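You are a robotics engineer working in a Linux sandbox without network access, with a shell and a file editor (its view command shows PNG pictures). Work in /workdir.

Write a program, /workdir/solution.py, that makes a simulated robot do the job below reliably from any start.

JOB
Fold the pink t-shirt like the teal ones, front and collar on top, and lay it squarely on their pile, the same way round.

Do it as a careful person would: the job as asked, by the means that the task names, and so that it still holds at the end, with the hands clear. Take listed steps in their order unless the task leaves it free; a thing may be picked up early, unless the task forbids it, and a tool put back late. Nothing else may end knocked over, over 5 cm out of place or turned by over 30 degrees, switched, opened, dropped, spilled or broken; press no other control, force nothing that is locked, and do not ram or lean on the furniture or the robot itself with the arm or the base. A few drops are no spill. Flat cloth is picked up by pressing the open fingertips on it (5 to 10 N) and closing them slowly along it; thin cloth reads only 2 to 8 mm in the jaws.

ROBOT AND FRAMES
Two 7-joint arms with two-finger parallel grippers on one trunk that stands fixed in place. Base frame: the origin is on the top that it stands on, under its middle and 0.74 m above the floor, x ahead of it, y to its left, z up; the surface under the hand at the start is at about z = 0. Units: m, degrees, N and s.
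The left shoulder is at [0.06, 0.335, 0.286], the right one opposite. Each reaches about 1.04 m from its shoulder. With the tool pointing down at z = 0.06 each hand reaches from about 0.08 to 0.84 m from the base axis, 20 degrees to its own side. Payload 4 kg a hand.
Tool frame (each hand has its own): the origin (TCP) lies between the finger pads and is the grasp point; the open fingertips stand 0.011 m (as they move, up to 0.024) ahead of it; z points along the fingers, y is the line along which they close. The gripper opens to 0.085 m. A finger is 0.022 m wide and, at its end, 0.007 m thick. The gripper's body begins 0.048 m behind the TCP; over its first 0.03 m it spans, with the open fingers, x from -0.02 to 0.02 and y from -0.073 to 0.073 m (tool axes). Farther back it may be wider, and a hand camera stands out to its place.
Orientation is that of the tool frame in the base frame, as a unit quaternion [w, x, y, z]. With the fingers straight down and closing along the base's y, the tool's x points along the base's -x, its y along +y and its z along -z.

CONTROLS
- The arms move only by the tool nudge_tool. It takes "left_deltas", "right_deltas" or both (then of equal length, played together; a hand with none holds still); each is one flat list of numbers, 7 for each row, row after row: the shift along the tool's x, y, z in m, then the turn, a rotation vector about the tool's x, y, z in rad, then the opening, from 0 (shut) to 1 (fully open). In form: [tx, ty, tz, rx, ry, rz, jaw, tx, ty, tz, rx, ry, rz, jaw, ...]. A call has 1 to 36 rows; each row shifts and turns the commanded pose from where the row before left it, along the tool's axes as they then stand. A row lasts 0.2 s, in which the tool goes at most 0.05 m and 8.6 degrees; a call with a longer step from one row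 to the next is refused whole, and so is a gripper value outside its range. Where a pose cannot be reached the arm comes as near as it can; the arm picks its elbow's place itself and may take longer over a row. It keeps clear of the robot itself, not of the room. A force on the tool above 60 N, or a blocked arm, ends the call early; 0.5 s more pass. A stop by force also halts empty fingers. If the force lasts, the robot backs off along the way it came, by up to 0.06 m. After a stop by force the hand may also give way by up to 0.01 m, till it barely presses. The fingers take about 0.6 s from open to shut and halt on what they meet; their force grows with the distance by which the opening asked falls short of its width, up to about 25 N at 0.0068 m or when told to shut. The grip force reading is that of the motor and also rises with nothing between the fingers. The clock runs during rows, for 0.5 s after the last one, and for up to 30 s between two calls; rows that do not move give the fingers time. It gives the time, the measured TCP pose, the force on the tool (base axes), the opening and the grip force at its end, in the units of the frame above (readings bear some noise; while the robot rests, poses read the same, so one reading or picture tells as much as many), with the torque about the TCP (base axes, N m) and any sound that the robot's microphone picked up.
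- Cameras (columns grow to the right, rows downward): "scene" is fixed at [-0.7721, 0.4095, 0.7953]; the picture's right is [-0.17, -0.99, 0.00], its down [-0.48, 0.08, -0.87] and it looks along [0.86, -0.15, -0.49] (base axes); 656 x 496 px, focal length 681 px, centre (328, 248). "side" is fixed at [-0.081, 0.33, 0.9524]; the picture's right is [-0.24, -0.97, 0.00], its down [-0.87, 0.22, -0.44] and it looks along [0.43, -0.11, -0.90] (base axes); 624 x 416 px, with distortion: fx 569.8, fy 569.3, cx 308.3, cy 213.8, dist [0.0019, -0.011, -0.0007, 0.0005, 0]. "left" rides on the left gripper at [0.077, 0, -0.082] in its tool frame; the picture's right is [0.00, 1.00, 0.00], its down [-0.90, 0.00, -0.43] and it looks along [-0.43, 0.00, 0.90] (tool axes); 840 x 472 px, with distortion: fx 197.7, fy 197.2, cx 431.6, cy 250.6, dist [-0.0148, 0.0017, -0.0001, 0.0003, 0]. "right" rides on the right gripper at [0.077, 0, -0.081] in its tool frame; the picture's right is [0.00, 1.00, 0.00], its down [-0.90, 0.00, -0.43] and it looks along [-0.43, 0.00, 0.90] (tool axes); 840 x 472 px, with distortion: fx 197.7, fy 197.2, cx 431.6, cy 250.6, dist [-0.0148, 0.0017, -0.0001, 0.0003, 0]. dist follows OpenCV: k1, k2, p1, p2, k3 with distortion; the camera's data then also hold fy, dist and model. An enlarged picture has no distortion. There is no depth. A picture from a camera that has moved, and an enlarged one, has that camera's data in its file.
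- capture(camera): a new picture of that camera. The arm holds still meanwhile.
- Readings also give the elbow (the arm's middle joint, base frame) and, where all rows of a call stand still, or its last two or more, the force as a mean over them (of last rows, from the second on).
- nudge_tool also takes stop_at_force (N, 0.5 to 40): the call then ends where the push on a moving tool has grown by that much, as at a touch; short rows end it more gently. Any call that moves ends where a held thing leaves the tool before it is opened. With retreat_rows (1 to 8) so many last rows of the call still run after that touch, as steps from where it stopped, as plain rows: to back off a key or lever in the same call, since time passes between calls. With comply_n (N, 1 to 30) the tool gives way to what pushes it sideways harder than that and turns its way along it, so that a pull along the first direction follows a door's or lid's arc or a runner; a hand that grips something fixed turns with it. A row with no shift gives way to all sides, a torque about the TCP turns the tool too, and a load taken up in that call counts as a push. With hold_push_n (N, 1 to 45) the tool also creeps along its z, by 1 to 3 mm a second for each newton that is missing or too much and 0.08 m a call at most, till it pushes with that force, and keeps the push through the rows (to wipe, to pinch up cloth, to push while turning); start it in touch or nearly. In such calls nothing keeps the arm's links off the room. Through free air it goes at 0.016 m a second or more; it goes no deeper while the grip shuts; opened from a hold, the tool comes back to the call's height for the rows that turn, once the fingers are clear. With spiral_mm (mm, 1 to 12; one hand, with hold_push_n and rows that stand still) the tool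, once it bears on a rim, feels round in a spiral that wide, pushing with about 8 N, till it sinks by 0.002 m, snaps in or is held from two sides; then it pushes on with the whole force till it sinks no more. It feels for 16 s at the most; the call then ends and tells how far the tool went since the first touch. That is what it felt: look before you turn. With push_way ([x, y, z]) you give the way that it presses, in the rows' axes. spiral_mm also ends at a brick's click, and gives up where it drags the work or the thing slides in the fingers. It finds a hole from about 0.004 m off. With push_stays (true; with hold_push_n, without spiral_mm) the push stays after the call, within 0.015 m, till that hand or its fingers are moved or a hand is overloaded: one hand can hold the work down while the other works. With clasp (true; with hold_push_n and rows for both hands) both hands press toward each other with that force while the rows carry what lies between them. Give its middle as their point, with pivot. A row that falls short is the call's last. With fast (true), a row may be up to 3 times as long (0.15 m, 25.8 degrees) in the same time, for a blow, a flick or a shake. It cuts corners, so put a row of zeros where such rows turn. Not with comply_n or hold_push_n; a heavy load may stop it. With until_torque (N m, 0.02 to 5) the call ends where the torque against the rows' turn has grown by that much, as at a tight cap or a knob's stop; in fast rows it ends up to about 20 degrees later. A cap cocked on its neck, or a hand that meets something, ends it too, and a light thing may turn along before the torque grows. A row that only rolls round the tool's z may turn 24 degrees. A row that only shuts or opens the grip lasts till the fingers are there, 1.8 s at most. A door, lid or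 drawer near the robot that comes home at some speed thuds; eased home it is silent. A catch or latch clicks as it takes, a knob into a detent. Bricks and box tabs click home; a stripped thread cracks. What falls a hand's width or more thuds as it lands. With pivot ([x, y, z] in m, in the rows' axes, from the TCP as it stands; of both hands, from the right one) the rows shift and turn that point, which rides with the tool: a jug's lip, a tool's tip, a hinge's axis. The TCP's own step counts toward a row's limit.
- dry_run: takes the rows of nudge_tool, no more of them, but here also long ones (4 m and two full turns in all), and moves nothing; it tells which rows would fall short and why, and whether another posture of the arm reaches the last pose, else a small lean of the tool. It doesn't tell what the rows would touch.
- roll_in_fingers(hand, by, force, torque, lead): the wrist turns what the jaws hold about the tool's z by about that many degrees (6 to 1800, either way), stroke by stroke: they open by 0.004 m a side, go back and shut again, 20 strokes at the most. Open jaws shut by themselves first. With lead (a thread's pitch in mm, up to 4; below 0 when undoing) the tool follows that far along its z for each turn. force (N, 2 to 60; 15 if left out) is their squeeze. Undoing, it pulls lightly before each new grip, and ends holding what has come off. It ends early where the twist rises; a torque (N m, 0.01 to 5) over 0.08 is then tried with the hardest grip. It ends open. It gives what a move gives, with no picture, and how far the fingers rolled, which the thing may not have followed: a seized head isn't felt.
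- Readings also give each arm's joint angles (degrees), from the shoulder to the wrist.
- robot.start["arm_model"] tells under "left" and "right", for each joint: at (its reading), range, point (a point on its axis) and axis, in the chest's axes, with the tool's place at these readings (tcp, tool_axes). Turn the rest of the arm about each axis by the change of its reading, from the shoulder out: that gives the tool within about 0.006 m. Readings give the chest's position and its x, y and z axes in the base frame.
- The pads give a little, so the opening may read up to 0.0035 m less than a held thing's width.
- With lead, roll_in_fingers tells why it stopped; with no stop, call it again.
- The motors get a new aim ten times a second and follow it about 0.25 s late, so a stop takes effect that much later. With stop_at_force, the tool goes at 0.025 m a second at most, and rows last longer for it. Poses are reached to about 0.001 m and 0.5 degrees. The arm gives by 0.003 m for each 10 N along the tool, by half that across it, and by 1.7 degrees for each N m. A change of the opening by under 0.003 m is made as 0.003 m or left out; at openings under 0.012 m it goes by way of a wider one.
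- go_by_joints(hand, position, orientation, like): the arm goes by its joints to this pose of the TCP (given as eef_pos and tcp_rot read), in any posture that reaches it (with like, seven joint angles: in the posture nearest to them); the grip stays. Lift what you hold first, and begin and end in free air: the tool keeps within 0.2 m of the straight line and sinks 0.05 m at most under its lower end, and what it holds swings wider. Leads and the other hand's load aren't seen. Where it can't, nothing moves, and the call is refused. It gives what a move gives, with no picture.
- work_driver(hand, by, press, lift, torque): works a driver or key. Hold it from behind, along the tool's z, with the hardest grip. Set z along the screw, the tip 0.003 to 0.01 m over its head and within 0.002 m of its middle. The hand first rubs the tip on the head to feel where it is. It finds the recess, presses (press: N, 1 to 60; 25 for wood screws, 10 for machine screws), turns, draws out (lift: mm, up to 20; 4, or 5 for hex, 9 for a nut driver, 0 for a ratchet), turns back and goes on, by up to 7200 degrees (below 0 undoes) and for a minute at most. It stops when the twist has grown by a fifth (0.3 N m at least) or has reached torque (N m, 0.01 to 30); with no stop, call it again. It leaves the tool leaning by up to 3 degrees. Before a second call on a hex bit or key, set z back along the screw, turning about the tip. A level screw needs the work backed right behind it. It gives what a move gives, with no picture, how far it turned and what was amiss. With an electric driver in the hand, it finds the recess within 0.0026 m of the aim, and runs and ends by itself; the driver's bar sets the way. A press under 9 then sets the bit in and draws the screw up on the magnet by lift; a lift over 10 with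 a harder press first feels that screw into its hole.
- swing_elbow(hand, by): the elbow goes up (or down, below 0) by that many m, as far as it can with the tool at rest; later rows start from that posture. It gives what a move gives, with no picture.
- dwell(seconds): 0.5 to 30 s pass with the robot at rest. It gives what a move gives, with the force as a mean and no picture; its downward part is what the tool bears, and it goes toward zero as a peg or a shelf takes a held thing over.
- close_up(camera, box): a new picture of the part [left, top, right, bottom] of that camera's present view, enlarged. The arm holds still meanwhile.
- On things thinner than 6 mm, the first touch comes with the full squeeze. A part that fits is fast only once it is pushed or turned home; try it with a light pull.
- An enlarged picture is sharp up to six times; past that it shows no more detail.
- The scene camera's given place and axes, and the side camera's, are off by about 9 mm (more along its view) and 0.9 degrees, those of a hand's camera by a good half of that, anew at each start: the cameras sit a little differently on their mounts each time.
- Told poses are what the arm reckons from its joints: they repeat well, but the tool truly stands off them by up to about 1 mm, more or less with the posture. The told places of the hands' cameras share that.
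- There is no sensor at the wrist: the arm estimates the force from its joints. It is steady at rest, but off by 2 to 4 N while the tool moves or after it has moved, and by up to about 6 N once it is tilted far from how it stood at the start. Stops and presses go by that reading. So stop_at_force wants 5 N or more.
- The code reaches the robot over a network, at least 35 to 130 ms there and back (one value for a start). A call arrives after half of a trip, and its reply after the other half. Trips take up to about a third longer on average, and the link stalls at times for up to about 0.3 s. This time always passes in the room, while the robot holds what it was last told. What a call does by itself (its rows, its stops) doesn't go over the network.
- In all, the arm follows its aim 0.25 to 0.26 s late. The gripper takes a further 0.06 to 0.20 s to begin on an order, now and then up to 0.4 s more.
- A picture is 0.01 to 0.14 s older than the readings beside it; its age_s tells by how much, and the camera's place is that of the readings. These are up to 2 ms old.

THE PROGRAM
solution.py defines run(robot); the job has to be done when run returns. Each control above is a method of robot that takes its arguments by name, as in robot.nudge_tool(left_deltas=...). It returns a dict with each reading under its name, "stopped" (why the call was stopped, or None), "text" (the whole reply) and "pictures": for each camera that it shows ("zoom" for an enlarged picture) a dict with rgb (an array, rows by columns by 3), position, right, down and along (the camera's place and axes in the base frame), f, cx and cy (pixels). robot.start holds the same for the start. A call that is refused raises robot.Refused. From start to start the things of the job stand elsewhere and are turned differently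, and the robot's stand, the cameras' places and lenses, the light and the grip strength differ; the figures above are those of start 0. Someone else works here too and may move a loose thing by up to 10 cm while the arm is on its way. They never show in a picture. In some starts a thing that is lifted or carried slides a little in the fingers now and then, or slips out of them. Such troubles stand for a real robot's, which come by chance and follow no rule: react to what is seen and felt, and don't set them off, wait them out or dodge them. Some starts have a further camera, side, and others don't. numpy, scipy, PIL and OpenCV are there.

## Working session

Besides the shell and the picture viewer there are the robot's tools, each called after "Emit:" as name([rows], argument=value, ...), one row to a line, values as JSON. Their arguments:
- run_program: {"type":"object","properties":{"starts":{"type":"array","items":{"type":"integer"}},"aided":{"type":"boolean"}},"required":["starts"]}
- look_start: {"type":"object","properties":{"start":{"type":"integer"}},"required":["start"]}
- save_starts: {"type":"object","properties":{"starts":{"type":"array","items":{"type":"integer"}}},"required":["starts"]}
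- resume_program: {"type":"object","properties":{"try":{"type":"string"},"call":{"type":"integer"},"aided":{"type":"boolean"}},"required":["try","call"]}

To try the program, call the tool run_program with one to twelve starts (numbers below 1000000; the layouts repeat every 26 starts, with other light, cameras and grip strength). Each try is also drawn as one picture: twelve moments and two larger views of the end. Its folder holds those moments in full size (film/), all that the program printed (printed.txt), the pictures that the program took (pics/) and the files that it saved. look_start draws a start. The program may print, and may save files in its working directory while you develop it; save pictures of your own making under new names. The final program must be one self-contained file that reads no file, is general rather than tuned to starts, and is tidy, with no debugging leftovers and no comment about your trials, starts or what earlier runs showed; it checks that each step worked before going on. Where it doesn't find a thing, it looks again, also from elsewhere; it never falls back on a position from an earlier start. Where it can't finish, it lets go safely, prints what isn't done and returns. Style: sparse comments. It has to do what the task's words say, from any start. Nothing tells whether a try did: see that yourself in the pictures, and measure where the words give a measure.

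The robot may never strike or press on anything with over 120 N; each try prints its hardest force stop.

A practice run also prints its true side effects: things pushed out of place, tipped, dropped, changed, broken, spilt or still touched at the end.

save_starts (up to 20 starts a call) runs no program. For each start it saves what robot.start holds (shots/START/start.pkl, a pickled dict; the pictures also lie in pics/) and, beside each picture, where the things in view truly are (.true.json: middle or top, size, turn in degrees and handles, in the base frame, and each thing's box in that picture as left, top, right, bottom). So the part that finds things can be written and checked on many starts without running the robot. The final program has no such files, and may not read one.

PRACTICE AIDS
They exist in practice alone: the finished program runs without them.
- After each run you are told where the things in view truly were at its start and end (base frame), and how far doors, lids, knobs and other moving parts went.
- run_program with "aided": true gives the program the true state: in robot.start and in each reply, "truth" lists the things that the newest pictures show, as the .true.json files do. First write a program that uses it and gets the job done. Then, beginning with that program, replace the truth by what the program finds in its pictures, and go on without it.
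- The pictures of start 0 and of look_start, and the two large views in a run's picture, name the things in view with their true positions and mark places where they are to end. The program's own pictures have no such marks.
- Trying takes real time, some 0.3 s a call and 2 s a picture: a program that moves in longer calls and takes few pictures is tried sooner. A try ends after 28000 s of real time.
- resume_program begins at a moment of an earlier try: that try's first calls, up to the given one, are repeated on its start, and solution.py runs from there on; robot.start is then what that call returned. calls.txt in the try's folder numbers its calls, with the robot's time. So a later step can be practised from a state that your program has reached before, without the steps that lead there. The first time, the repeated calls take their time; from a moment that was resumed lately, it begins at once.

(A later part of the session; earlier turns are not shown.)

```bash
cd /workdir; cat src/d_job.py
```

```text
# ---------------------------------------------------------------- the job

MIRROR = np.array([-1, 1])
FOLD = 0.09  # from the shirt's middle to each side fold
LIMIT = 6  # the worst hindrance that a plan may have


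def ring(centre, radius):
    return np.c_[np.asarray(centre)[:2] + radius * along(np.arange(8) * np.pi / 4), np.zeros(8)]


def frame(ends, inside):
    """The pose midway between two points that faces away from `inside`."""
    middle, normal = np.mean(ends, 0), perp(ends[0] - ends[1])
    return np.r_[middle, heading(normal if normal @ (middle - inside) > 0 else -normal)]


def crooked(angle):
    """What it costs to have the line between the hands at this angle."""
    return (over(np.abs(natural(angle) - np.pi / 2), 1.0) / 0.5) ** 2 + 100 * (np.abs(natural(angle) - np.pi / 2) > 2.0)


class Lay:
    """Taking the shirt up at two grips and drawing it out on the table. Places are given across and along the way it is
    drawn, from the middle of the hands at the end: `rest` is its outline then, `later` the grips that may come next,
    and each of `ways` a cost and a list of (along, height, slack of the jaws)."""

    def __init__(self, name, grips, inside, span, rest, ways, later, flips=(False,), width=0.035, thick=0.004, spare=0.01):
        self.name, self.span, self.ways, self.later, self.flips = name, span, ways, later, flips
        self.rest = np.vstack([rest, (rest[::3] + rest.mean(0)) / 2, rest.mean(0)])
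        self.start = frame(np.array(grips), inside)
        self.grips = np.array(sorted(grips, key=lambda grip: local(grip, self.start)[0]))
        self.width, self.thick, self.spare, self.sweep, self.outlook, self.slack = width, thick, spare, 0.0, None, 45
        self.shake = False


def drawn_out(hang):
    return [(cost, [(-hang - drag - 0.04, min(hang + 0.04, 0.49), 45), (0.06 - hang - drag, hang - 0.025, 45),
                    (-(hang + drag) / 2, 0.48 * hang, 45), (-0.04, 0.045, 15), (0, 0.012, 15)])
            for cost, drag in ((0, 0.11), (1.5, 0.07), (5, 0.03))]


class Job(Hands):
    def __init__(self, robot):
        super().__init__(robot)
        self.pairs, self.errors = [], dict.fromkeys(HANDS, np.zeros(6))
        self.edges = self.pile = self.spot = None
        self.room = Grid((0.2, 0), 1.0, 0.005)

    def shoot(self, hand, points=None):
        """A picture from the hand's camera, enlarged round the points if there are any."""
        balls = [self.planner.fixed]
        for h in HANDS:
            own = np.c_[self.arm[h].balls(self.posture(h), np.array(self.state[h + '_elbow'])), RADII * 1.25]
            balls.append(own[:6] if h == hand else own)
        if points is None:
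            picture = self.link.capture(camera=hand)['pictures'][hand]
        else:
            (p, r), lens = self.pose(hand), self.link.start['pictures'][hand]
            rays = (points - p - r @ self.mount[hand][0]) @ (r @ self.mount[hand][1])
            pixels = rays[:, :2] / np.maximum(rays[:, 2:], 0.05) * lens['f'] + [lens['cx'], lens['cy']]
            size = np.array(lens['rgb'].shape[1::-1]) - 1
            box = np.r_[np.clip(pixels.min(0) - 8, 0, size - 60), np.clip(pixels.max(0) + 8, 60, size)]
            picture = self.link.close_up(camera=hand, box=[int(v) for v in box])['pictures']['zoom']
        return View(picture, hand, np.vstack(balls))

    def settle(self, views):
        self.pairs = self.pairs[:6] + self.pairs[6:][-12:] + shared_features(views)
        self.errors = mount_errors(self.pairs)
        for view in views:
            view.correct(self.errors[view.hand])
        return views

    def look(self, centre, radius, stereo=False):
        points = ring(centre, radius)
        self.travel(self.vantage(points), dict.fromkeys(HANDS, 1.0))
        views = [self.shoot(h, points) for h in HANDS]
        if stereo:
            hand = min(HANDS, key=lambda h: dist(views[HANDS.index(h)].eye[:2], centre[:2]))
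            views.sort(key=lambda view: view.hand == hand)
            self.shift({hand: np.array([0, 0.07 if hand == 'left' else -0.07, 0])})
            views.append(self.shoot(hand, points))
        return self.settle(views)

    def overview(self, turn=0.4):
        for h in sorted(HANDS, key=lambda h: abs(self.tip(h)[1])):
            side = 1 if h == 'left' else -1
            self.straighten(h, self.arm[h].solve(at((0.33, 0.16 * side), 0.42), facing(-turn * side, -0.2)))
        return self.settle([self.shoot(h) for h in HANDS])

    def survey(self):
        """Finds the table, the pile and the shirt."""
        views = []
        for turn in (0.4, 0.0, 0.8):
            views += self.overview(turn)
            self.edges, self.planner.walls = find_table(views)
            self.pile, self.spot = find_pile(views, self.edges)[0], self.spot_shirt(views)
            if self.pile is not None and self.spot is not None and self.measure_pile():
                return True
        return False

    def spot_shirt(self, views):
        share, _ = votes(views, self.room, 0.015, is_pink)
        mask = largest(opened((share > 0.6) & (margin(self.edges, self.room.xy) > 0), 1))
        return self.room.xy[mask].mean(0) if mask.sum() * self.room.step ** 2 > 0.004 else None

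    def measure_pile(self):
        for radius in (0.19, 0.24, 0.3):
            pose, miss, lead = find_pile(self.look(self.pile, radius), self.edges)
            self.note('pile', pose, miss, lead)
            if pose is not None:
                self.pile = pose
                if miss < 0.005 and lead > 1.5:
                    self.chart()
                    return True
        return False

    def chart(self):
        """Clearances on the table: from what stands tall, from the pile and from the edge."""
        xy = self.room.xy
        self.tall = np.min([dist(xy, ball[:2]) - ball[3] for ball in self.planner.fixed if ball[2] < 0.12], 0)
        if self.planner.walls:
            self.tall = np.minimum(self.tall, margin(self.planner.walls, xy))
        self.free = np.minimum(self.tall, -self.room.depth(self.room.draw(place(FOLDED, self.pile))) - 0.01)
        self.edge = margin(self.edges, xy)

    def see_shirt(self, radius=0.3, floor=0.0, stereo=False):
        cloth = None
        for attempt in range(3):
            cloth = Cloth(self.look(self.spot, radius, stereo), self.spot, self.edges, floor)
            if cloth.found and cloth.hidden.mean() < 0.04 + 0.1 * attempt:
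                self.spot = cloth.centre
                break
            spot = self.spot_shirt(self.overview(0.4 * attempt) if not cloth.found else [self.shoot(h) for h in HANDS])
            self.spot, radius = self.spot if spot is None else spot, radius + 0.05
        return cloth if cloth.found else None

    def stretched(self, hand, xy, z):
        """A rough cost of having the hand there."""
        shoulder = self.arm[hand].shoulder
        reach = dist(xy, shoulder[:2])
        return (over(reach, 0.66 - 0.35 * over(z, 0.25)) / 0.05) ** 2 + (over(0.2, reach) / 0.04) ** 2 \
            + (over(-xy[..., 1] * np.sign(shoulder[1]), 0.22) / 0.08) ** 2 + (over(0.1, xy[..., 0]) / 0.04) ** 2

    def places(self, lay):
        """For each way round, the best place for the lay by clearances and reach."""
        grid, found = Grid((0.28, 0), 0.7, 0.02), []
        xy = grid.xy[self.room.pick(np.minimum(self.edge, self.free), grid.xy) > 0.02]

        def short(chart, points, need, scale):
            return (over(need, self.room.pick(chart, place(points, poses)).min(1)) / scale) ** 2

        for angle, flip in itertools.product(np.radians(np.arange(0, 360, 15)), lay.flips):
            poses, mirror = np.c_[xy, np.full(len(xy), angle)], MIRROR if flip else 1
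            rest, ends = lay.rest * mirror, np.array([[-lay.span / 2, 0], [lay.span / 2, 0]]) * mirror
            orders = [k for k in (1, -1) if crooked(heading(np.subtract(*place(ends, poses[0])[::k])))
                      + crooked(heading(np.subtract(*lay.grips[::k]))) < 100]
            if not orders:
                continue
            base = short(self.free, rest, 0.02, 0.01) + short(self.edge, rest, 0.01, 0.02) + short(self.free, ends, 0.05, 0.02)
            base = base + np.min([short(self.free, pair * mirror, 0.07, 0.025) + short(self.edge, pair * mirror, 0.04, 0.015) + np.min(
                [sum(self.stretched(h, place(p, poses), 0) for h, p in zip(HANDS, (pair * mirror)[::k]))
                 + crooked(heading(np.subtract(*place(pair * mirror, poses[0])[::k]))) for k in (1, -1)], 0) for pair in lay.later], 0)
            keep = np.argsort(base)[:150]
            poses, base, best = poses[keep], base[keep], {}
            for extra, way in lay.ways:
                reaches = np.array([w[0] for w in way])
                across = np.linspace(rest[:, 0].min(), rest[:, 0].max(), 9)
                curtain = np.dstack(np.meshgrid(across, np.linspace(reaches.min(), max(reaches.max(), 0), 8))).reshape(-1, 2)
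                swept = np.vstack([rest - [0, over(rest[:, 1].min() - reaches[0], 0.03) * t] for t in (0.5, 1)])
                cost = base + extra + short(self.tall, curtain, 0.015, 0.012) + short(self.free, swept, 0.0, 0.015) \
                    + short(self.edge, swept, -0.02, 0.025) + short(self.edge, ends * 0.5 + [0, reaches[0]], -0.02, 0.02)
                for k in orders:
                    total = cost + sum(self.stretched(h, place(end + [0, w[0]], poses), w[1]) for h, end in zip(HANDS, ends[::k])
                                       for w in (way[0], way[-1])) / 2
                    if k not in best or total.min() < best[k][0]:
                        best[k] = total.min(), poses[total.argmin()], ends[::k], lay.grips[::k], way
            found += best.values()
        return sorted(found, key=lambda option: option[0])

    def plan(self, lay):
        options = []
        for cost, pose, ends, grips, way in self.places(lay)[:16]:
            angle, ahead = natural(heading(np.subtract(*place(ends, pose)))), along(pose[2])
            start = pose[:2] + ahead * way[0][0]
            span = np.clip(dist(*grips), (0.6 if lay.name == 'heap' else 0.75) * lay.span, lay.span)
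            steps = lift_steps(grips, start, angle, span, way[0][1], self.floor(grips), slack=lay.slack)
            curtains = [np.linspace(s['left'].p[:2], s['right'].p[:2], 5) for s in steps[2:]]
            cost += (over(0.04, self.room.pick(self.tall, np.array(curtains)).min()) / 0.02) ** 2
            cost += lay.outlook(pose) if lay.outlook else 0
            label = len(steps), pose, cost
            steps += [bar(pose[:2] + ahead * q, angle, lay.span, z, slack, speed=0.03) for q, z, slack in way]
            options.append((cost, steps, label))
        return self.planner.choose(options, 6) if options else None

    def floor(self, grips):
        return PILE_TOP * (np.abs(local(grips, self.pile)) < [0.11, 0.13]).all(1).any()

    def perform(self, lay, plan):
        _, worst, poses, (count, pose, _) = plan
        self.note(lay.name, 'plan', plan[0], plan[3][2], worst, pose, lay.grips, lay.span)
        if worst > LIMIT or not self.hover(poses, lay.width):
            return False
        if not self.pinch(poses, lay.width, lay.thick):
            self.note('missed')
            self.let_go()
            return False
        self.note('pinched')
        done = self.carry(part(poses, 1, count))
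        self.note('up', done)
        if done and lay.shake:
            self.watch('preshake')
            self.shake(at(along(pose[2]), 0))
        if done:
            span = self.stretch(lay.span + lay.spare)
            self.note('stretched', span)
            self.watch(lay.name + 'hang')
            for left, right in zip(poses['left'][count:], poses['right'][count:]):
                change = unit((left['p'] - right['p']) * [1, 1, 0]) * (span - lay.span) / 2
                left['p'], right['p'] = left['p'] + change, right['p'] - change
        if not self.carry(part(poses, count + done)):
            done = False
            self.note('blocked')
            self.carry(part(poses, -1)) or self.carry({h: poses[h][count - 1:0:-1] for h in HANDS})
        done = done and all(self.holds(h) for h in HANDS)
        self.note('laid', done)
        self.let_go(at(along(pose[2]), 0) * lay.sweep, lay.width)
        self.spot = place(lay.rest.mean(0), pose)
        return done

    def watch(self, tag):
        pass

    def spread(self, name, cloth, targets, marks, later, flips, **how):
        """The lay that holds the shirt at the pattern's two marks, which now lie near the targets."""
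        width = how.get('width', 0.035)
        grips = np.array(targets)
        for _ in range(2):
            grips = np.array([cloth.grip(t, heading(grips[0] - grips[1]) + np.pi / 2, width) for t in targets])
        marks = np.array(marks)
        held = frame(marks, np.zeros(2))
        rest, later = local(outline(SHIRT, 0.05)[0], held) + [0, width / 2], local(np.array(later), held) + [0, width / 2]
        hang = -rest[:, 1].min()
        return Lay(name, grips, cloth.centre, dist(*marks), rest, drawn_out(hang), later, flips, **how)

    def open_up(self, cloth, tries):
        """Lays from the ends that stand out of a crumpled shirt, the likeliest first."""
        pairs = [(dist(a[0], b[0]) + a[1] + b[1], a, b) for a, b in itertools.combinations(cloth.tips(), 2) if 0.13 < dist(a[0], b[0]) < 0.5]
        pairs.sort(key=lambda pair: -pair[0])
        for _, a, b in pairs[tries % 3:][:4]:
            span = max(0.27, dist(a[0], b[0]))
            jaws = heading(a[0] - b[0]) + np.pi / 2
            grips = [cloth.grip(tip[0], jaws, 0.04) for tip in (a, b)]
            rest = outline(np.array([[-0.17, -0.37], [0.17, -0.37], [span / 2 + 0.03, 0.02], [-span / 2 - 0.03, 0.02]]), 0.05)[0]
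            later = np.array([[[s * 0.13, -0.04], [s * 0.14, -0.3]] for s in (1, -1)])
            yield Lay('heap', grips, cloth.centre, span, rest, drawn_out(0.41), later, (False, True), 0.04, max(a[2], b[2], 0.006), 0.07)
```

```bash
cd /workdir; cat x_exp.py; cat mock/sim.py
```

```text
import os, time, json
CORNER, CUFFMARK = np.array([0.14, -0.195]), np.array([0.205, 0.085])
LINE = np.array([[FOLD, -0.196], [FOLD, 0.166]])
STRIP = outline(np.array([[-FOLD, -0.212], [FOLD, -0.212], [FOLD, 0.2], [-FOLD, 0.2]]), 0.05)[0]

class Exp(Job):
    def __init__(s, robot, P):
        super().__init__(robot); s.t0 = time.time(); s.f = open('log.txt', 'w'); s.P = P; s.tag = 'first'; s.count = 0; s.truth = {}
    def note(s, *a):
        st = s.state
        print(f"[{st['t']:.0f}|{time.time() - s.t0:.0f}]", *[np.round(x, 3).tolist() if isinstance(x, (np.ndarray, float)) else x for x in a],
              '| o', [round(float(st[h + '_opening']) * 1000, 1) for h in HANDS], 'tip', [s.tip(h).round(3).tolist() for h in HANDS],
              'F', [np.round(st[h + '_contact_force']).astype(int).tolist() for h in HANDS], 'q3', [st[h + '_joint angles'][2] for h in HANDS], st.get('stopped'), file=s.f, flush=True)
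    def settle(s, views):
        views = super().settle(views); s.count += 1
        for v in views: v.jpg = cv2.imencode('.jpg', v.rgb[..., ::-1], [cv2.IMWRITE_JPEG_QUALITY, 95])[1]
        import pickle
        pickle.dump(dict(views=[dict(hand=v.hand, jpg=v.jpg, told=v.told, k=v.k, lens=v.lens, clear=np.packbits(v.clear), error=s.errors[v.hand]) for v in views],
                         edges=s.edges, pile=s.pile, spot=s.spot, t=s.state['t']), open(f'k{s.count:02d}_{s.tag}.pkl', 'wb'))
        return views
    def watch(s, tag):
        if 'fold' in tag or 'pile' in tag or 'heap' in tag or 'shake' in tag:
            for c in ('scene', 'side', 'left') if 'shake' not in tag else ('left',):
                if c in s.link.start['pictures']: cv2.imwrite(f'w{s.count:02d}_{tag}_{c}.jpg', s.link.capture(camera=c)['pictures'][c]['rgb'][..., ::-1])
    def attempt(s, lays):
        for lay in lays:
            plan = s.plan(lay)
            if plan and plan[1] <= LIMIT:
                lay.shake = lay.name == 'heap' and not s.P.get('calm'); s.tag = lay.name; s.end = plan[3][1]; s.last = lay
                return s.perform(lay, plan)
            s.note('no plan', lay.name, plan and plan[1])
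        return None
    def fold_lay(s, grips, inside, side, p, name='fold'):
        width = p.get('width', 0.035); w = width / 2; held = frame(LINE * [side, 1], np.zeros(2))
        rest = local(STRIP, held) + [0, w]; later = [local(np.array([[0.07, -0.016], [-0.07, -0.016]]), held) + [0, w]]
        hang = FOLD + 0.24 - w
        if p.get('single'):
            rest = np.vstack([rest, local(outline(SHIRT, 0.05)[0], held) + [0, w]]); rest = rest[rest[:, 1] < w + 0.005]
            ways = [(c, [(q, z, 15) for q, z, _ in way[:3]] + [(-0.075, 0.065, 15), (0, 0.012, 15)]) for c, way in drawn_out(hang)]
        else:
            xr, hr = p['xr'], p['hr']
            ways = [(0, [(xr + 0.24, hang + 0.03, 15), (xr + 0.17, hang - 0.03, 15), (xr + 0.03, hr + 0.015, 15), (xr, hr, 15), (xr + 0.05, hr - 0.012, 15), (-0.07, 0.062, 15), (0, 0.012, 15)])]
            rest = np.vstack([rest, local(np.array([[-side * 0.0, 0.1]]), held) + [0, xr + 0.24 + FOLD]])
        lay = Lay(name, grips, inside, dist(*LINE), rest, ways, later, (False,), width, 0.006, 0.012); lay.sweep = p.get('sweep', 0.012); lay.slack = 30
        lay.collar = np.sign(local(np.array([side * FOLD, 1.0]), held)[0])
        def outlook(pose):
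            ahead = pose[2] - lay.collar * np.pi / 2
            return s.planner.choose(s.pile_options(np.r_[place(later[0].mean(0), pose), ahead], 0.14, s.P['end'], short=True), 0)[0] / 2
        lay.outlook = outlook
        return lay
    def pile_options(s, held, span, p, short=False, floor=0.0, shift=(0, 0)):
        w = p.get('width', 0.045) / 2; hang = 0.228 - w
        for k in (1, -1):
            marks = np.array([[-span / 2, 0], [span / 2, 0]])[::k]
            grips, ends = place(marks, held), place(marks, s.pile); angle = natural(heading(ends[0] - ends[1]))
            cost = crooked(angle) + crooked(heading(grips[0] - grips[1]))
            end = -0.108 + w + shift[1]
            way = [(p.get('from', 0.14), PILE_TOP + hang + 0.025), (p.get('from', 0.14), PILE_TOP + hang - p.get('dip', 0.035)), (0.085, PILE_TOP + hang - p.get('dip', 0.035) - 0.015), (end + 0.05, PILE_TOP + 0.055), (end, PILE_TOP + 0.016)]
            spot = lambda q: place([shift[0], q], s.pile)
            steps = lift_steps(grips, spot(way[0][0]), angle, span, way[0][1], floor, rise=floor + hang + 0.04, slack=15)
            if short: yield cost, [steps[0], steps[len(steps) // 2 + 1], steps[-1]], 0; continue
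            if cost < 100 or k == -1:
                yield cost, steps + [bar(spot(q), angle, span, z, 15, speed=0.025) for q, z in way], (len(steps), np.r_[spot(end), s.pile[2] + np.pi], cost)
    def to_pile(s, held, span, p, floor=0.0, name='pile'):
        plan = s.planner.choose(s.pile_options(held, span, p, floor=floor))
        lay = Lay(name, place(np.array([[-span / 2, 0], [span / 2, 0]]), held), place([0, 1], held), span, np.array([[0, -0.09]]), None, None, width=p.get('width', 0.045), thick=0.014, spare=0.0)
        lay.sweep = p.get('sweep', 0.012); s.tag = name; s.note('hind', [[round(float(s.planner.hindrance(h, x['q'])[0]), 1) for x in plan[2][h]] for h in HANDS])
        return s.perform(lay, plan)
    def flatten(s, cloth):
        tries = 0
        for k in range(7):
            if cloth is None or time.time() - s.t0 > 2100: return None, None, None
            fit = Fit.best(cloth); front = len(cloth.print) > 100
            corner = {x: min(fit.share(fit.stitched, HEM, x, CORNER * [x, 1], 0.1), fit.share(fit.seen, SEAM, x, CORNER * [x, 1], 0.1)) for x in (1, -1)}
            line = {x: min(fit.share(fit.stitched, HEM, x, LINE[0] * [x, 1], 0.07), fit.share(fit.seen, SHOULDER, x), fit.share(fit.seen, SEAM, x), fit.share(fit.seen, COLLAR) + 0.1) for x in (1, -1)}
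            s.note('state', fit.score, fit.cover, fit.stray, fit.x, front, 'corner', np.array(list(corner.values())), 'line', np.array(list(line.values())))
            sides = [x for x in sorted(line, key=lambda x: -line[x]) if line[x] > 0.6]
            if front and fit.cover > 0.88 and sides and (k > 2 or not s.P.get('hem')): return cloth, fit, sides
            lays = []; lines = [LINE, LINE * MIRROR]; corners = [[CORNER, CORNER * MIRROR]]
            if fit.cover > 0.45 and fit.score > 0.45:
                if min(corner.values()) > 0.55:
                    lays.append(s.spread('hem', cloth, fit.place(SHIRT[1] * [[1, 1], [-1, 1]]), [[0.144, -0.19], [-0.144, -0.19]], lines, (not front,)))
                for x in sorted(corner, key=lambda x: -corner[x]):
                    cells = local(cloth.cells, fit.pose) * [x, 1]; arm = (cells[:, 0] > 0.13) & (cells[:, 1] > -0.01)
                    if corner[x] > 0.55 and arm.sum() > 50:
                        tip = cloth.cells[arm][np.argmax(cells[arm] @ [1, 0.3])]
                        lays.append(s.spread('side', cloth, [fit.place(SHIRT[1] * [x, 1]), tip], [CORNER * [x, 1], CUFFMARK * [x, 1]], lines + corners, (not front,), spare=0.035))
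                if min(fit.share(fit.seen, SHOULDER, x) for x in (1, -1)) > 0.6 and fit.share(fit.seen, COLLAR) > 0.6:
                    lays.append(s.spread('sh', cloth, fit.place([[0.13, 0.17], [-0.13, 0.17]]), [[0.125, 0.15], [-0.125, 0.15]], lines + corners, (not front,)))
            if s.attempt(lays) is None:
                if k: cloth = s.see_shirt(0.25, stereo=True)
                if s.attempt(s.open_up(cloth, tries)) is None: return None, None, None
                tries += 1
            if os.path.exists('/workdir/tmp/smoke'): s.see_shirt(); return None, None, None
            cloth = s.see_shirt()
        return None, None, None
    def band(s, ahead):
        cloth = s.see_shirt(0.26, stereo=True); b = Band(cloth, ahead)
        s.note('band', b.pose, 'w', b.width, 'taper', b.taper, 'len', b.length, 'neck', b.neck, b.neck_fault, 'out', b.sides[:, 1].max() - b.width / 2, -b.sides[:, 0].min() - b.width / 2)
        return b

def E(**k): return k
VARIANTS = {
    1: E(f=[E(xr=-0.20, hr=0.15), E(xr=-0.20, hr=0.17)], end=E(inset=0.02)),
    2: E(f=[E(xr=-0.22, hr=0.16), E(xr=-0.18, hr=0.16)], end=E(inset=0.016, width=0.035), hem=1),
    4: E(f=[E(xr=-0.18, hr=0.14), E(xr=-0.22, hr=0.14)], end=E(inset=0.02, width=0.06), calm=1),
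    5: E(f=[E(xr=-0.20, hr=0.16, width=0.05), E(xr=-0.20, hr=0.16, width=0.025)], end=E(inset=0.025, dip=0.02), hem=1, calm=1),
    7: E(f=[E(xr=-0.24, hr=0.13, sweep=0.025), E(xr=-0.2, hr=0.13, sweep=0.0)], end=E(inset=0.014, sweep=0.025)),
    13: E(f=[E(single=1), E(second=1, up=0.15, back=0.14)], end=E(inset=0.02), hem=1),
    14: E(f=[E(single=1), E(second=1, up=0.17, back=0.18)], end=E(inset=0.02, width=0.055), calm=1),
    17: E(f=[E(single=1, width=0.045), E(second=1, up=0.15, back=0.17)], end=E(inset=0.02, sweep=0.0)),
    19: E(f=[E(xr=-0.21, hr=0.15)], end=E(inset=0.02)),
    21: E(f=[E(xr=-0.19, hr=0.13)], end=E(inset=0.02), hem=1),
    23: E(f=[E(xr=-0.23, hr=0.14)], end=E(inset=0.02), calm=1),
    24: E(f=[E(xr=-0.17, hr=0.155)], end=E(inset=0.02), hem=1),
}

def run(robot):
    n = int(os.getcwd().split('start')[-1]); P = VARIANTS.get(n % 26, VARIANTS[19]); s = Exp(robot, P)
    if not s.survey(): print('no survey'); return
    s.tag = 'start'; cloth, fit, sides = s.flatten(s.see_shirt(0.18, stereo=True))
    if cloth is None: print('not flat'); return
    def line_grips(cloth, fit, x, width):
        t = fit.place([[x * FOLD, -0.212], [x * FOLD, 0.186]]); return [cloth.grip(q, heading(t[0] - t[1]) + np.pi / 2, width, 3) for q in t]
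    p = P['f'][0]
    if s.attempt(s.fold_lay(line_grips(cloth, fit, x, p.get('width', 0.035)), fit.pose[:2], x, p) for x in sides) is None: print('no fold'); return
    ahead = s.end[2] - s.last.collar * np.pi / 2; side = s.last.collar * -1
    for p in P['f'][1:]:
        if p.get('second'):
            cloth = s.see_shirt(); fit = Fit.best(cloth); x = max((1, -1), key=lambda x: fit.share(fit.seen, SEAM, x)); s.note('second', fit.x, fit.score, x)
            grips = np.array(line_grips(cloth, fit, x, 0.035)); pose = frame(grips, fit.pose[:2]); d = along(pose[2])
            def options():
                for k in (1, -1):
                    a = natural(heading(np.subtract(*grips[::k])))
                    way = [(-0.04, 0.06), (-p['back'] * 0.8, p['up']), (-p['back'], p['up'] + 0.005), (-p['back'] + 0.05, p['up'] - 0.02), (-0.08, 0.062), (-0.015, 0.012)]
                    yield crooked(a), [bar(pose[:2], a, dist(*grips), 0, 0, level=True)] + [bar(pose[:2] + d * q, a, dist(*grips), z, 15, speed=0.025) for q, z in way], (3, pose, 0)
            lay = Lay('fold2', grips, fit.pose[:2], dist(*grips), np.array([[0, -0.09]]), None, None, thick=0.006, spare=0); lay.sweep = 0.012; s.tag = 'fold2'
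            s.perform(lay, s.planner.choose(options()))
        else:
            b = s.band(ahead); width = p.get('width', 0.035); lays = []
            if b.length < 0.38: break
            for x in sorted((1, -1), key=lambda x: -x * local(s.end[:2], b.pose)[0])[:1]:
                t = place(np.array([[b.edges(v)[(x + 1) // 2] - x * (width / 2 + 0.003), v] for v in (b.bottom, b.top - 0.026)]), b.pose)
                lays.append(s.fold_lay([b.cloth.grip(q, b.pose[2] + np.pi / 2, width, 3) for q in t], b.pose[:2], x, p, 'refold'))
            if s.attempt(lays) is not None: ahead = s.end[2] - s.last.collar * np.pi / 2
    b = s.band(ahead); p = P['end']; v = b.top - 0.228; e = b.edges(v)
    if b.length < 0.36: print('bad band'); return
    s.tag = 'pilelook'; s.measure_pile()
    s.to_pile(np.r_[place([e.mean(), v], b.pose), b.pose[2]], max(e[1] - e[0] - 2 * p['inset'], 0.125), p)
    s.spot = s.pile[:2]; cloth = s.see_shirt(0.2, PILE_TOP + 0.01, stereo=True)
    b = Band(cloth, s.pile[2]); s.note('final', local(b.pose, s.pile), wrap(b.pose[2] - s.pile[2]), b.width, b.length)
    if n % 2 and b.length < 0.27 and b.width < 0.22:
        v = b.bottom + p.get('width', 0.045) / 2 + 0.004; e = b.edges(v + 0.01)
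        s.to_pile(np.r_[place([e.mean(), v], b.pose), b.pose[2]], max(e[1] - e[0] - 2 * p['inset'], 0.125), p, PILE_TOP + 0.01, 'repile')
        s.spot = s.pile[:2]; s.see_shirt(0.2, PILE_TOP + 0.01, stereo=True)
    print('done', round(time.time() - s.t0))
"""Runs solution.py against the kinematic mock with drawn pictures and scripted cloth."""
import sys,os,pickle,time; sys.path[:0]=['/workdir','/workdir/mock']
import numpy as np, cv2, mockbot, solution as S
cv2.setNumThreads(1)
W,X=pickle.load(open('/workdir/mock/world.pkl','rb')); NOISE=S.blur(np.random.default_rng(1).normal(size=(600,600)),1.5)
class M(mockbot.Mock):
    def __init__(s,n):
        super().__init__(n); s.w=W[n%26]; s.cloth=1; s.shirt=('heap',s.w['heap'],1,0.01); s.mount={}
        for h in S.HANDS:
            p,R=s.arm[h].fk(s.q[h])[:2]; c=s.start['pictures'][h]; s.mount[h]=R.T@(c['position']-p),R.T@np.array([c['right'],c['down'],c['along']]).T
        s.start['pictures']={h:s.start['pictures'][h] for h in S.HANDS}
    def moved(s,jaws,o):
        for h,j in jaws.items(): s.open[h]=max(j*0.085,0.004)
    def render(s,h,f,cx,cy):
        p,R=s.arm[h].fk(s.q[h])[:2]; eye=p+R@s.mount[h][0]; A=R@s.mount[h][1]; u,v=np.meshgrid(np.arange(840),np.arange(472))
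        d=np.dstack([(u-cx)/f,(v-cy)/f,u*0+1])@A.T; hit=lambda z:eye[:2]+d[...,:2]*((z-eye[2])/np.minimum(d[...,2],-1e-3))[...,None]
        xy=hit(0); im=np.zeros((472,840,3))+[90,45,15]; im[xy@s.w['wall'][0]>s.w['wall'][1]]=[130,108,108]; im[S.margin(s.w['edges'],xy)>0]=170
        im*=(1+0.2*cv2.remap(NOISE,*np.float32((xy[...,0]*300+300,xy[...,1]*300+300)),1))[...,None]
        for name,pose,m,z in sorted([('teal',s.w['pile'],1,0.012),('teal',s.w['pile'],1,0.024),('teal',s.w['pile'],1,0.036),s.shirt],key=lambda t:t[3]):
            l=np.float32((S.local(hit(z),pose)*[m,1]+0.45)*1000); k=cv2.remap(np.uint8(X[name][1]),l[...,0],l[...,1],0)>0; im[k]=cv2.remap(X[name][0],l[...,0],l[...,1],1)[k]
        return dict(rgb=np.uint8(im.clip(0,255)),position=eye.tolist(),right=A[:,0].tolist(),down=A[:,1].tolist(),along=A[:,2].tolist(),f=f,cx=cx,cy=cy)
    def capture(s,camera):
        c=s.start['pictures'][camera]; return dict(s.reading(),pictures={camera:s.render(camera,c['f'],c['cx'],c['cy'])})
    def close_up(s,camera,box):
        assert 0<=box[0]<box[2]<=840 and 0<=box[1]<box[3]<=472 and all(type(b) is int for b in box)
        c=s.start['pictures'][camera]; k=min(840/(box[2]-box[0]),472/(box[3]-box[1]))
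        return dict(s.reading(),pictures={'zoom':s.render(camera,c['f']*k,420+(c['cx']-(box[0]+box[2])/2)*k,236+(c['cy']-(box[1]+box[3])/2)*k)})
def effect(job,lay,pose,before):
    m=job.link; name,old,mir,z=m.shirt; tips=np.array([job.ended[h][:2] for h in S.HANDS]); grips=np.array([before[h][:2] for h in S.HANDS])
    if lay.name=='heap': m.shirt=('half',pose,1,0.006); return
    if 'pile' in lay.name: m.shirt=('folded',m.w['pile'],1,0.056); return
    if lay.name=='fold2': m.shirt=('strip',old,1,0.004); return
    flip=np.sign(S.local(grips[0],lay.start)[0])!=np.sign(S.local(tips[0],pose)[0])
    if name=='half':
        x=np.sign(S.local(grips.mean(0),np.r_[S.place([0,-0.1],old),old[2]])[0]); marks=np.array([[0.14*x,-0.195],[0.205*x,0.085]]); pts=S.local(np.array([[0,0],[0,1.]]),S.frame(marks,np.zeros(2)))
    else: pts=S.local(S.place(np.array([[0,0],[0,1.]]),old),lay.start)
    a,b=S.place(pts*[-1 if flip else 1,1]+[0,lay.width/2],pose); front=(name in('flat','strip'))!=flip
    m.shirt=('strip' if 'fold' in lay.name and not job.P['f'][0].get('single') else 'flat' if front else 'back',np.r_[a,S.heading(b-a)],1,0.004)
perform,let_go=S.Job.perform,S.Job.let_go
def p2(job,lay,plan):
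    ok=perform(job,lay,plan)
    if ok: effect(job,lay,plan[3][1],{h:plan[2][h][0]['p'] for h in S.HANDS})
    return ok
def l2(job,*a,**k): job.ended={h:job.tip(h) for h in S.HANDS}; return let_go(job,*a,**k)
S.Job.perform,S.Job.let_go=p2,l2
if __name__=='__main__':
  for n in map(int,sys.argv[1:]):
    d=f'/workdir/tmp/mk/start{n}'; os.system(f'rm -rf {d}; mkdir -p {d}'); os.chdir(d); m=M(n); t=time.time(); S.run(m)
    print(n,'robot',round(m.t),'real',round(time.time()-t),' '.join((lambda w:f'{w[1]}:{float(w[3]):.0f}/{float(w[4]):.0f}/{float(w[5]):.1f}' if w[2]=='plan' and w[1]!='no' else ' '.join(w[1:5]))(l.split()) for l in open('log.txt') if ' plan ' in l),flush=True)
```

```bash
cd /workdir; cat tmp/tale.py; cat tmp/lib.py; ls runs/ | tail -40; ls runs/013_start14 runs/013_start14/film | head -80; cat runs/013_start14/log.txt | cut -c1-260
```

```text
# tale.py DIRPATTERN step starts...   one row for each start
exec(open('/workdir/tmp/lib.py').read())
rows=[]; step=float(sys.argv[2]); skip=os.environ.get('SKIP','first|pilelook'); import re
for s in sys.argv[3:]:
    ims=[]
    for f in sorted(glob.glob(sys.argv[1]+f'start{s}/k*.pkl')):
        if re.search(skip,os.path.basename(f)): continue
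        d=load(f); z=0.055 if 'pile' in d['tag'] else 0.004
        c=Cloth(d['V'],d['spot'],d['edges'],z-0.004); g=Grid(c.centre if c.found else d['spot'],0.29,step)
        v=max(d['V'],key=lambda v:v.above(c.grid.xy,z)[3][c.mask].mean() if c.found else 0)
        ims.append(label(show(colour(v,g,z)),f"{s} {d['tag']}"))
    rows.append(ims)
n=max(map(len,rows)); sheet(sum([r+[rows[0][0]*0]*(n-len(r)) for r in rows],[]),n)
import pickle,time,glob,json,sys,os
exec(''.join(open(f).read() for f in sorted(glob.glob('/workdir/src/[a-d]_*.py'))))
def pic(f):
    p=json.load(open(f[:-3]+'json')); p['rgb']=cv2.imread(f)[...,::-1].copy(); return p
FIX=np.vstack([POST]+[[[0.06,y,z,0.052] for z in np.arange(0.03,0.35,0.04)] for y in (0.335,-0.335)])
def looks(run,s):
    out=[]
    for f in sorted(glob.glob(f'/workdir/runs/{run}_start{s}/v*_left.jpg')):
        tag=f.split('_')[-2]
        if tag[0]!='L' and tag!='first': continue
        n=int(os.path.basename(f)[1:3]); g=glob.glob(f'/workdir/runs/{run}_start{s}/v{n+1:02d}_*_right.jpg')[0]
        a,b=pic(f),pic(g); out.append((tag.lstrip('L'),[View(a,'left',FIX),View(b,'right',FIX)],b))
    return out
def show(im):  # map -> picture with x up, y to the left
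    return np.ascontiguousarray(np.swapaxes(im,0,1)[::-1,::-1])
def colour(v,g,z=0.003):
    u,w=v.pixels(np.dstack([g.xy,g.xy[...,0]*0+z])); return cv2.remap(v.rgb[...,::-1],u,w,cv2.INTER_LINEAR)
def sheet(ims,cols,f='/workdir/tmp/m.jpg'):
    ims=list(ims)+[ims[0]*0]*(-len(ims)%cols); cv2.imwrite(f,np.vstack([np.hstack(ims[i:i+cols]) for i in range(0,len(ims),cols)]))
def load(f):
    d=pickle.load(open(f,'rb')); V=[]
    for v in d['views']:
        rgb=cv2.imdecode(v['jpg'],1)[...,::-1].copy(); k=v['k']; A=v['told'][1]
        x=View(dict(rgb=rgb,position=v['told'][0],right=A[:,0],down=A[:,1],along=A[:,2],f=k[0,0],fy=k[1,1],cx=k[0,2],cy=k[1,2],dist=v['lens']),v['hand'])
        x.clear=np.unpackbits(v['clear'])[:x.clear.size].reshape(x.clear.shape); x.correct(v['error']); V.append(x)
    d['V']=V; d['tag']=os.path.basename(f)[:-4]; return d
def label(im,text):
    for k,l in enumerate(text.split('|')): cv2.putText(im,l,(2,12+13*k),0,.42,(0,0,0),3); cv2.putText(im,l,(2,12+13*k),0,.42,(0,255,255))
    return im
007_start1
008_start3
009_start1
009_start13
009_start14
009_start17
009_start19
009_start2
009_start21
009_start23
009_start24
009_start4
009_start5
009_start7
010_start2
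011_start1
011_start13
011_start14
011_start17
011_start19
011_start2
011_start21
011_start23
011_start24
011_start4
011_start5
011_start7
012_start2
013_start1
013_start13
013_start14
013_start17
013_start19
013_start2
013_start21
013_start23
013_start24
013_start4
013_start5
013_start7
runs/013_start14:
calls.txt
film
film.png
k01_first.pkl
k02_first.pkl
k03_start.pkl
k04_heap.pkl
k05_heap.pkl
k06_heap.pkl
k07_heap.pkl
k08_heap.pkl
k09_hem.pkl
k10_sh.pkl
k11_fold.pkl
k12_fold2.pkl
k13_pilelook.pkl
k14_pile.pkl
log.txt
pics
printed.txt
solution.py
w07_heaphang_left.jpg
w07_heaphang_scene.jpg
w07_heaphang_side.jpg
w10_foldhang_left.jpg
w10_foldhang_scene.jpg
w10_foldhang_side.jpg
w11_fold2hang_left.jpg
w11_fold2hang_scene.jpg
w11_fold2hang_side.jpg
w13_pilehang_left.jpg
w13_pilehang_scene.jpg
w13_pilehang_side.jpg

runs/013_start14/film:
00_0s.png
01_22s.png
02_52s.png
03_67s.png
04_99s.png
05_113s.png
06_139s.png
07_173s.png
08_211s.png
09_226s.png
10_264s.png
11_294s.png
[22|51] pile [0.289, 0.268, 3.391] 0.0019514532 3.245 | o [85.1, 85.1] tip [[0.233, 0.314, 0.319], [0.314, 0.147, 0.237]] F [[-2, 1, 1], [0, 0, 1]] q3 [1.0, -1.8] None
[27|64] state 0.289 0.206 0.0 [0.345, -0.09, 5.084, -0.05, -0.004, -0.001] False corner [0.4, 0.0] line [0.0, 0.0] | o [85.1, 85.1] tip [[0.242, 0.119, 0.238], [0.241, -0.202, 0.239]] F [[-2, 0, 0], [0, 0, 1]] q3 [-7.4, 13.5] None
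[27|66] heap plan 10.014 3.151 0.729 [0.3, -0.34, 4.712] [[0.265, -0.098], [0.137, 0.042]] 0.27 | o [85.1, 85.1] tip [[0.242, 0.119, 0.238], [0.241, -0.202, 0.239]] F [[-2, 0, 0], [0, 0, 1]] q3 [-7.4, 13.5] None
[45|398] missed | o [4.0, 0.0] tip [[0.134, 0.045, 0.008], [0.261, -0.095, 0.005]] F [[-1, 0, 7], [0, -1, 7]] q3 [-2.4, 1.4] None
[52|471] state 0.276 0.212 0.0 [0.109, -0.057, 0.374, -0.015, -0.021, 0.001] False corner [0.0, 0.0] line [0.0, 0.0] | o [85.1, 85.1] tip [[0.166, 0.116, 0.459], [0.165, -0.135, 0.458]] F [[-1, 0, -1], [1, 0, 1]] q3 [0.6, 0.8] None
[55|483] heap plan 10.717 3.151 1.199 [0.3, -0.34, 4.712] [[0.251, -0.104], [0.131, 0.046]] 0.27 | o [85.1, 85.1] tip [[0.161, 0.12, 0.398], [0.161, -0.203, 0.398]] F [[-2, 0, 1], [0, 0, 0]] q3 [0.3, 5.6] None
[67|644] missed | o [4.0, 0.0] tip [[0.13, 0.047, 0.007], [0.249, -0.101, 0.006]] F [[-2, -1, 7], [0, -1, 6]] q3 [-3.2, -5.5] None
[75|737] state 0.317 0.219 0.0 [0.101, 0.018, 5.859, -0.017, -0.019, 0.004] False corner [0.0, 0.0] line [0.0, 0.0] | o [85.1, 85.1] tip [[0.162, 0.118, 0.458], [0.163, -0.132, 0.459]] F [[-1, 1, 0], [1, 0, 1]] q3 [-0.3, -2.9] None
[77|748] heap plan 10.295 3.151 0.074 [0.3, -0.34, 4.712] [[0.231, 0.088], [0.231, -0.106]] 0.27 | o [85.1, 85.1] tip [[0.16, 0.12, 0.399], [0.161, -0.202, 0.398]] F [[-1, -1, 0], [2, 0, 2]] q3 [0.2, 3.9] None
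[99|978] pinched | o [3.3, 3.3] tip [[0.231, 0.087, 0.005], [0.23, -0.106, 0.006]] F [[-1, -1, 7], [-2, -1, 7]] q3 [4.5, 0.6] None
[103|1035] up True | o [2.9, 2.9] tip [[0.203, 0.179, 0.448], [0.395, 0.182, 0.446]] F [[-1, 0, 0], [2, -1, 3]] q3 [-4.7, -7.3] None
[107|1073] stretched 0.339 | o [2.9, 2.9] tip [[0.129, 0.176, 0.449], [0.468, 0.182, 0.446]] F [[0, 0, 0], [0, 0, 4]] q3 [-15.4, -6.9] None
[113|1131] laid True | o [2.9, 2.9] tip [[0.13, -0.331, 0.016], [0.472, -0.342, 0.014]] F [[-1, 0, 0], [1, 1, 0]] q3 [-21.3, -3.5] None
[120|1181] state 0.94 0.697 0.0 [0.307, -0.233, 4.731, -0.015, -0.02, 0.004] True corner [1.0, 1.0] line [0.0, 0.0] | o [84.7, 85.1] tip [[0.243, -0.039, 0.459], [0.243, -0.293, 0.458]] F [[-2, 1, 0], [2, -1, 1]] q3 [-5.9, -2.8] None
[120|1183] hem plan 12.123 5.615 0.05 [0.2, -0.28, 4.189] [[0.158, -0.047], [0.448, -0.043]] 0.288 | o [84.7, 85.1] tip [[0.243, -0.039, 0.459], [0.243, -0.293, 0.458]] F [[-2, 1, 0], [2, -1, 1]] q3 [-5.9, -2.8] None
[139|1324] pinched | o [7.7, 3.5] tip [[0.449, -0.045, 0.004], [0.157, -0.046, 0.006]] F [[-2, 0, 8], [0, -1, 8]] q3 [-9.8, -4.7] None
[145|1377] up True | o [3.5, 3.3] tip [[0.319, 0.213, 0.418], [0.568, 0.073, 0.418]] F [[-1, 0, -1], [0, -1, 3]] q3 [2.8, 2.0] None
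[146|1385] stretched 0.299 | o [3.5, 3.3] tip [[0.314, 0.216, 0.418], [0.573, 0.069, 0.417]] F [[0, 0, -1], [0, 1, 3]] q3 [2.8, 1.8] None
[151|1435] laid True | o [3.5, 3.3] tip [[0.072, -0.207, 0.013], [0.328, -0.354, 0.012]] F [[-2, -1, -1], [0, 2, 1]] q3 [-17.8, 9.9] None
[159|1480] state 1.052 0.982 0.0 [0.292, -0.113, 1.032, 0.018, 0.01, -0.001] True corner [0.1, 0.1] line [0.091, 0.091] | o [85.1, 85.1] tip [[0.238, 0.007, 0.458], [0.393, -0.245, 0.457]] F [[0, 0, 0], [1, -2, 0]] q3 [-19.2, 3.9] None
[159|1481] sh plan 14.581 7.66 0.153 [0.3, -0.28, 4.712] [[0.259, 0.08], [0.481, -0.044]] 0.25 | o [85.1, 85.1] tip [[0.238, 0.007, 0.458], [0.393, -0.245, 0.457]] F [[0, 0, 0], [1, -2, 0]] q3 [-19.2, 3.9] None
[173|1641] pinched | o [7.7, 4.4] tip [[0.259, 0.079, 0.006], [0.481, -0.044, 0.004]] F [[-3, -1, 7], [-1, 0, 8]] q3 [-9.5, -10.3] None
[179|1736] up True | o [3.3, 4.0] tip [[0.428, 0.175, 0.38], [0.174, 0.173, 0.381]] F [[-2, 0, 0], [1, -2, 1]] q3 [-32.7, -2.2] None
[179|1744] stretched 0.261 | o [3.3, 4.0] tip [[0.431, 0.175, 0.38], [0.171, 0.173, 0.381]] F [[-2, 0, 0], [2, -1, 2]] q3 [-32.6, -2.4] None
[184|1823] laid True | o [3.3, 3.5] tip [[0.43, -0.28, 0.013], [0.167, -0.279, 0.012]] F [[-2, 0, 0], [0, 3, 1]] q3 [-35.2, 7.2] None
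[191|1864] state 1.458 0.966 0.0 [0.304, -0.134, 4.682, 0.052, 0.017, 0.005] True corner [1.0, 1.0] line [1.0, 1.0] | o [85.1, 85.1] tip [[0.401, -0.034, 0.459], [0.242, -0.201, 0.457]] F [[-1, -1, 0], [0, 0, 1]] q3 [-1.8, 3.8] None
[191|1865] fold plan 17.012 9.329 0.086 [0.12, -0.04, 2.88] [[0.202, -0.302], [0.224, 0.068]] 0.362 | o [85.1, 85.1] tip [[0.401, -0.034, 0.459], [0.242, -0.201, 0.457]] F [[-1, -1, 0], [0, 0, 1]] q3 [-1.8, 3.8] None
[207|1991] pinched | o [7.7, 6.8] tip [[0.225, 0.068, 0.005], [0.202, -0.309, 0.011]] F [[-4, -1, 7], [-2, 3, 7]] q3 [-2.6, -1.6] None
[211|2043] up True | o [3.5, 2.9] tip [[0.575, 0.026, 0.349], [0.482, -0.325, 0.35]] F [[-2, 0, 0], [-1, 0, -1]] q3 [-1.1, -3.0] None
[212|2056] stretched 0.373 | o [3.5, 2.9] tip [[0.576, 0.031, 0.35], [0.48, -0.329, 0.349]] F [[-1, -1, 0], [0, 2, -1]] q3 [-1.1, -2.8] None
[217|2119] laid True | o [3.5, 2.9] tip [[0.167, 0.142, 0.013], [0.072, -0.221, 0.012]] F [[-1, -1, 2], [0, 1, 0]] q3 [-10.5, -19.5] None
[222|2153] second [0.188, -0.069, 4.472, -0.008, 0.021, 0.025] 0.962 -1 | o [85.1, 85.1] tip [[0.327, 0.03, 0.455], [0.17, -0.219, 0.458]] F [[-1, 0, 0], [1, -1, 1]] q3 [-9.6, 0.0] None
[222|2153] fold2 plan 3.253 0 0.084 [0.281, -0.077, -0.236] [[0.326, 0.11], [0.236, -0.264]] 0.385 | o [85.1, 85.1] tip [[0.327, 0.03, 0.455], [0.17, -0.219, 0.458]] F [[-1, 0, 0], [1, -1, 1]] q3 [-9.6, 0.0] None
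[234|2233] pinched | o [6.8, 6.4] tip [[0.326, 0.109, 0.005], [0.235, -0.268, 0.01]] F [[-1, 0, 8], [0, 3, 5]] q3 [-1.1, -3.1] None
[237|2257] up True | o [4.0, 3.3] tip [[0.185, 0.143, 0.168], [0.095, -0.231, 0.168]] F [[-1, 1, 0], [1, 1, -2]] q3 [-6.5, -21.0] None
[237|2257] stretched 0.385 | o [4.0, 3.3] tip [[0.185, 0.143, 0.168], [0.095, -0.231, 0.168]] F [[-1, 1, 0], [1, 1, -2]] q3 [-6.5, -21.0] None
[240|2286] laid True | o [4.0, 3.3] tip [[0.311, 0.114, 0.012], [0.222, -0.261, 0.013]] F [[-3, 0, 1], [-2, 2, 2]] q3 [-1.8, -5.6] None
[247|2313] band [0.192, -0.069, 4.47] w 0.182 taper -0.005 len 0.434 neck 0.0 0.003 out 0.002 0.001 | o [85.1, 85.1] tip [[0.212, 0.14, 0.398], [0.135, -0.18, 0.397]] F [[-2, 0, 0], [1, -1, 2]] q3 [1.2, 0.6] None
[252|2325] pile [0.295, 0.269, 3.388] 0.0014553627 4.786 | o [85.1, 85.1] tip [[0.309, 0.308, 0.319], [0.228, 0.142, 0.237]] F [[-1, 1, 0], [0, 0, 1]] q3 [2.2, -4.1] None
[252|2325] hind [[0.0, 0.0, 0.0, 0.1, 0.1, 0.1, 0.0, 0.0, 0.0], [0.0, 0.0, 0.0, 0.0, 0.0, 0.0, 0.0, 0.0, 0.0]] | o [85.1, 85.1] tip [[0.309, 0.308, 0.319], [0.228, 0.142, 0.237]] F [[-1, 1, 0], [0, 0, 1]] q3 [2.2, -4.1] None
[252|2325] pile plan 7.63 0.432 0.13 [0.373, 0.289, 6.53] [[0.127, -0.042], [0.264, -0.076]] 0.141 | o [85.1, 85.1] tip [[0.309, 0.308, 0.319], [0.228, 0.142, 0.237]] F [[-1, 1, 0], [0, 0, 1]] q3 [2.2, -4.1] None
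[270|2427] pinched | o [3.3, 4.4] tip [[0.127, -0.043, 0.006], [0.259, -0.074, 0.008]] F [[-1, 0, 6], [0, -1, 9]] q3 [0.0, -2.1] None
[274|2481] up True | o [2.9, 4.0] tip [[0.143, 0.304, 0.266], [0.175, 0.165, 0.266]] F [[-2, -1, -1], [3, -3, 2]] q3 [35.0, -2.9] None
[274|2481] stretched 0.143 | o [2.9, 4.0] tip [[0.143, 0.304, 0.266], [0.175, 0.165, 0.266]] F [[-2, -1, -1], [3, -3, 2]] q3 [35.0, -2.9] None
[279|2543] laid True | o [2.9, 4.0] tip [[0.355, 0.356, 0.058], [0.391, 0.219, 0.058]] F [[-2, 0, 1], [0, -3, 3]] q3 [52.3, -1.3] None
[293|2586] final [0.003, 0.017] -0.011 0.211 0.208 | o [85.1, 85.1] tip [[0.316, 0.465, 0.319], [0.239, 0.141, 0.32]] F [[-1, -1, 1], [2, -1, 2]] q3 [7.2, -1.2] None
```

View /workdir/start0/pics/000_side.png

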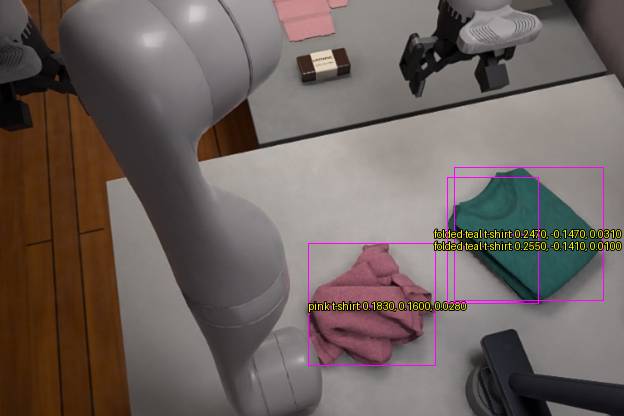

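```bash
cd /workdir; python3 tmp/tale.py runs/013_ 0.0028 1 2 4 5 7 13; cp tmp/m.jpg tmp/m1.jpg; python3 tmp/tale.py runs/013_ 0.0028 14 17 19 21 23 24; cp tmp/m.jpg tmp/m2.jpg; python3 -c "
import cv2
print(cv2.imread('/workdir/tmp/m1.jpg').shape)"
```

```text
(1248, 3120, 3)
```

View /workdir/tmp/m1.jpg

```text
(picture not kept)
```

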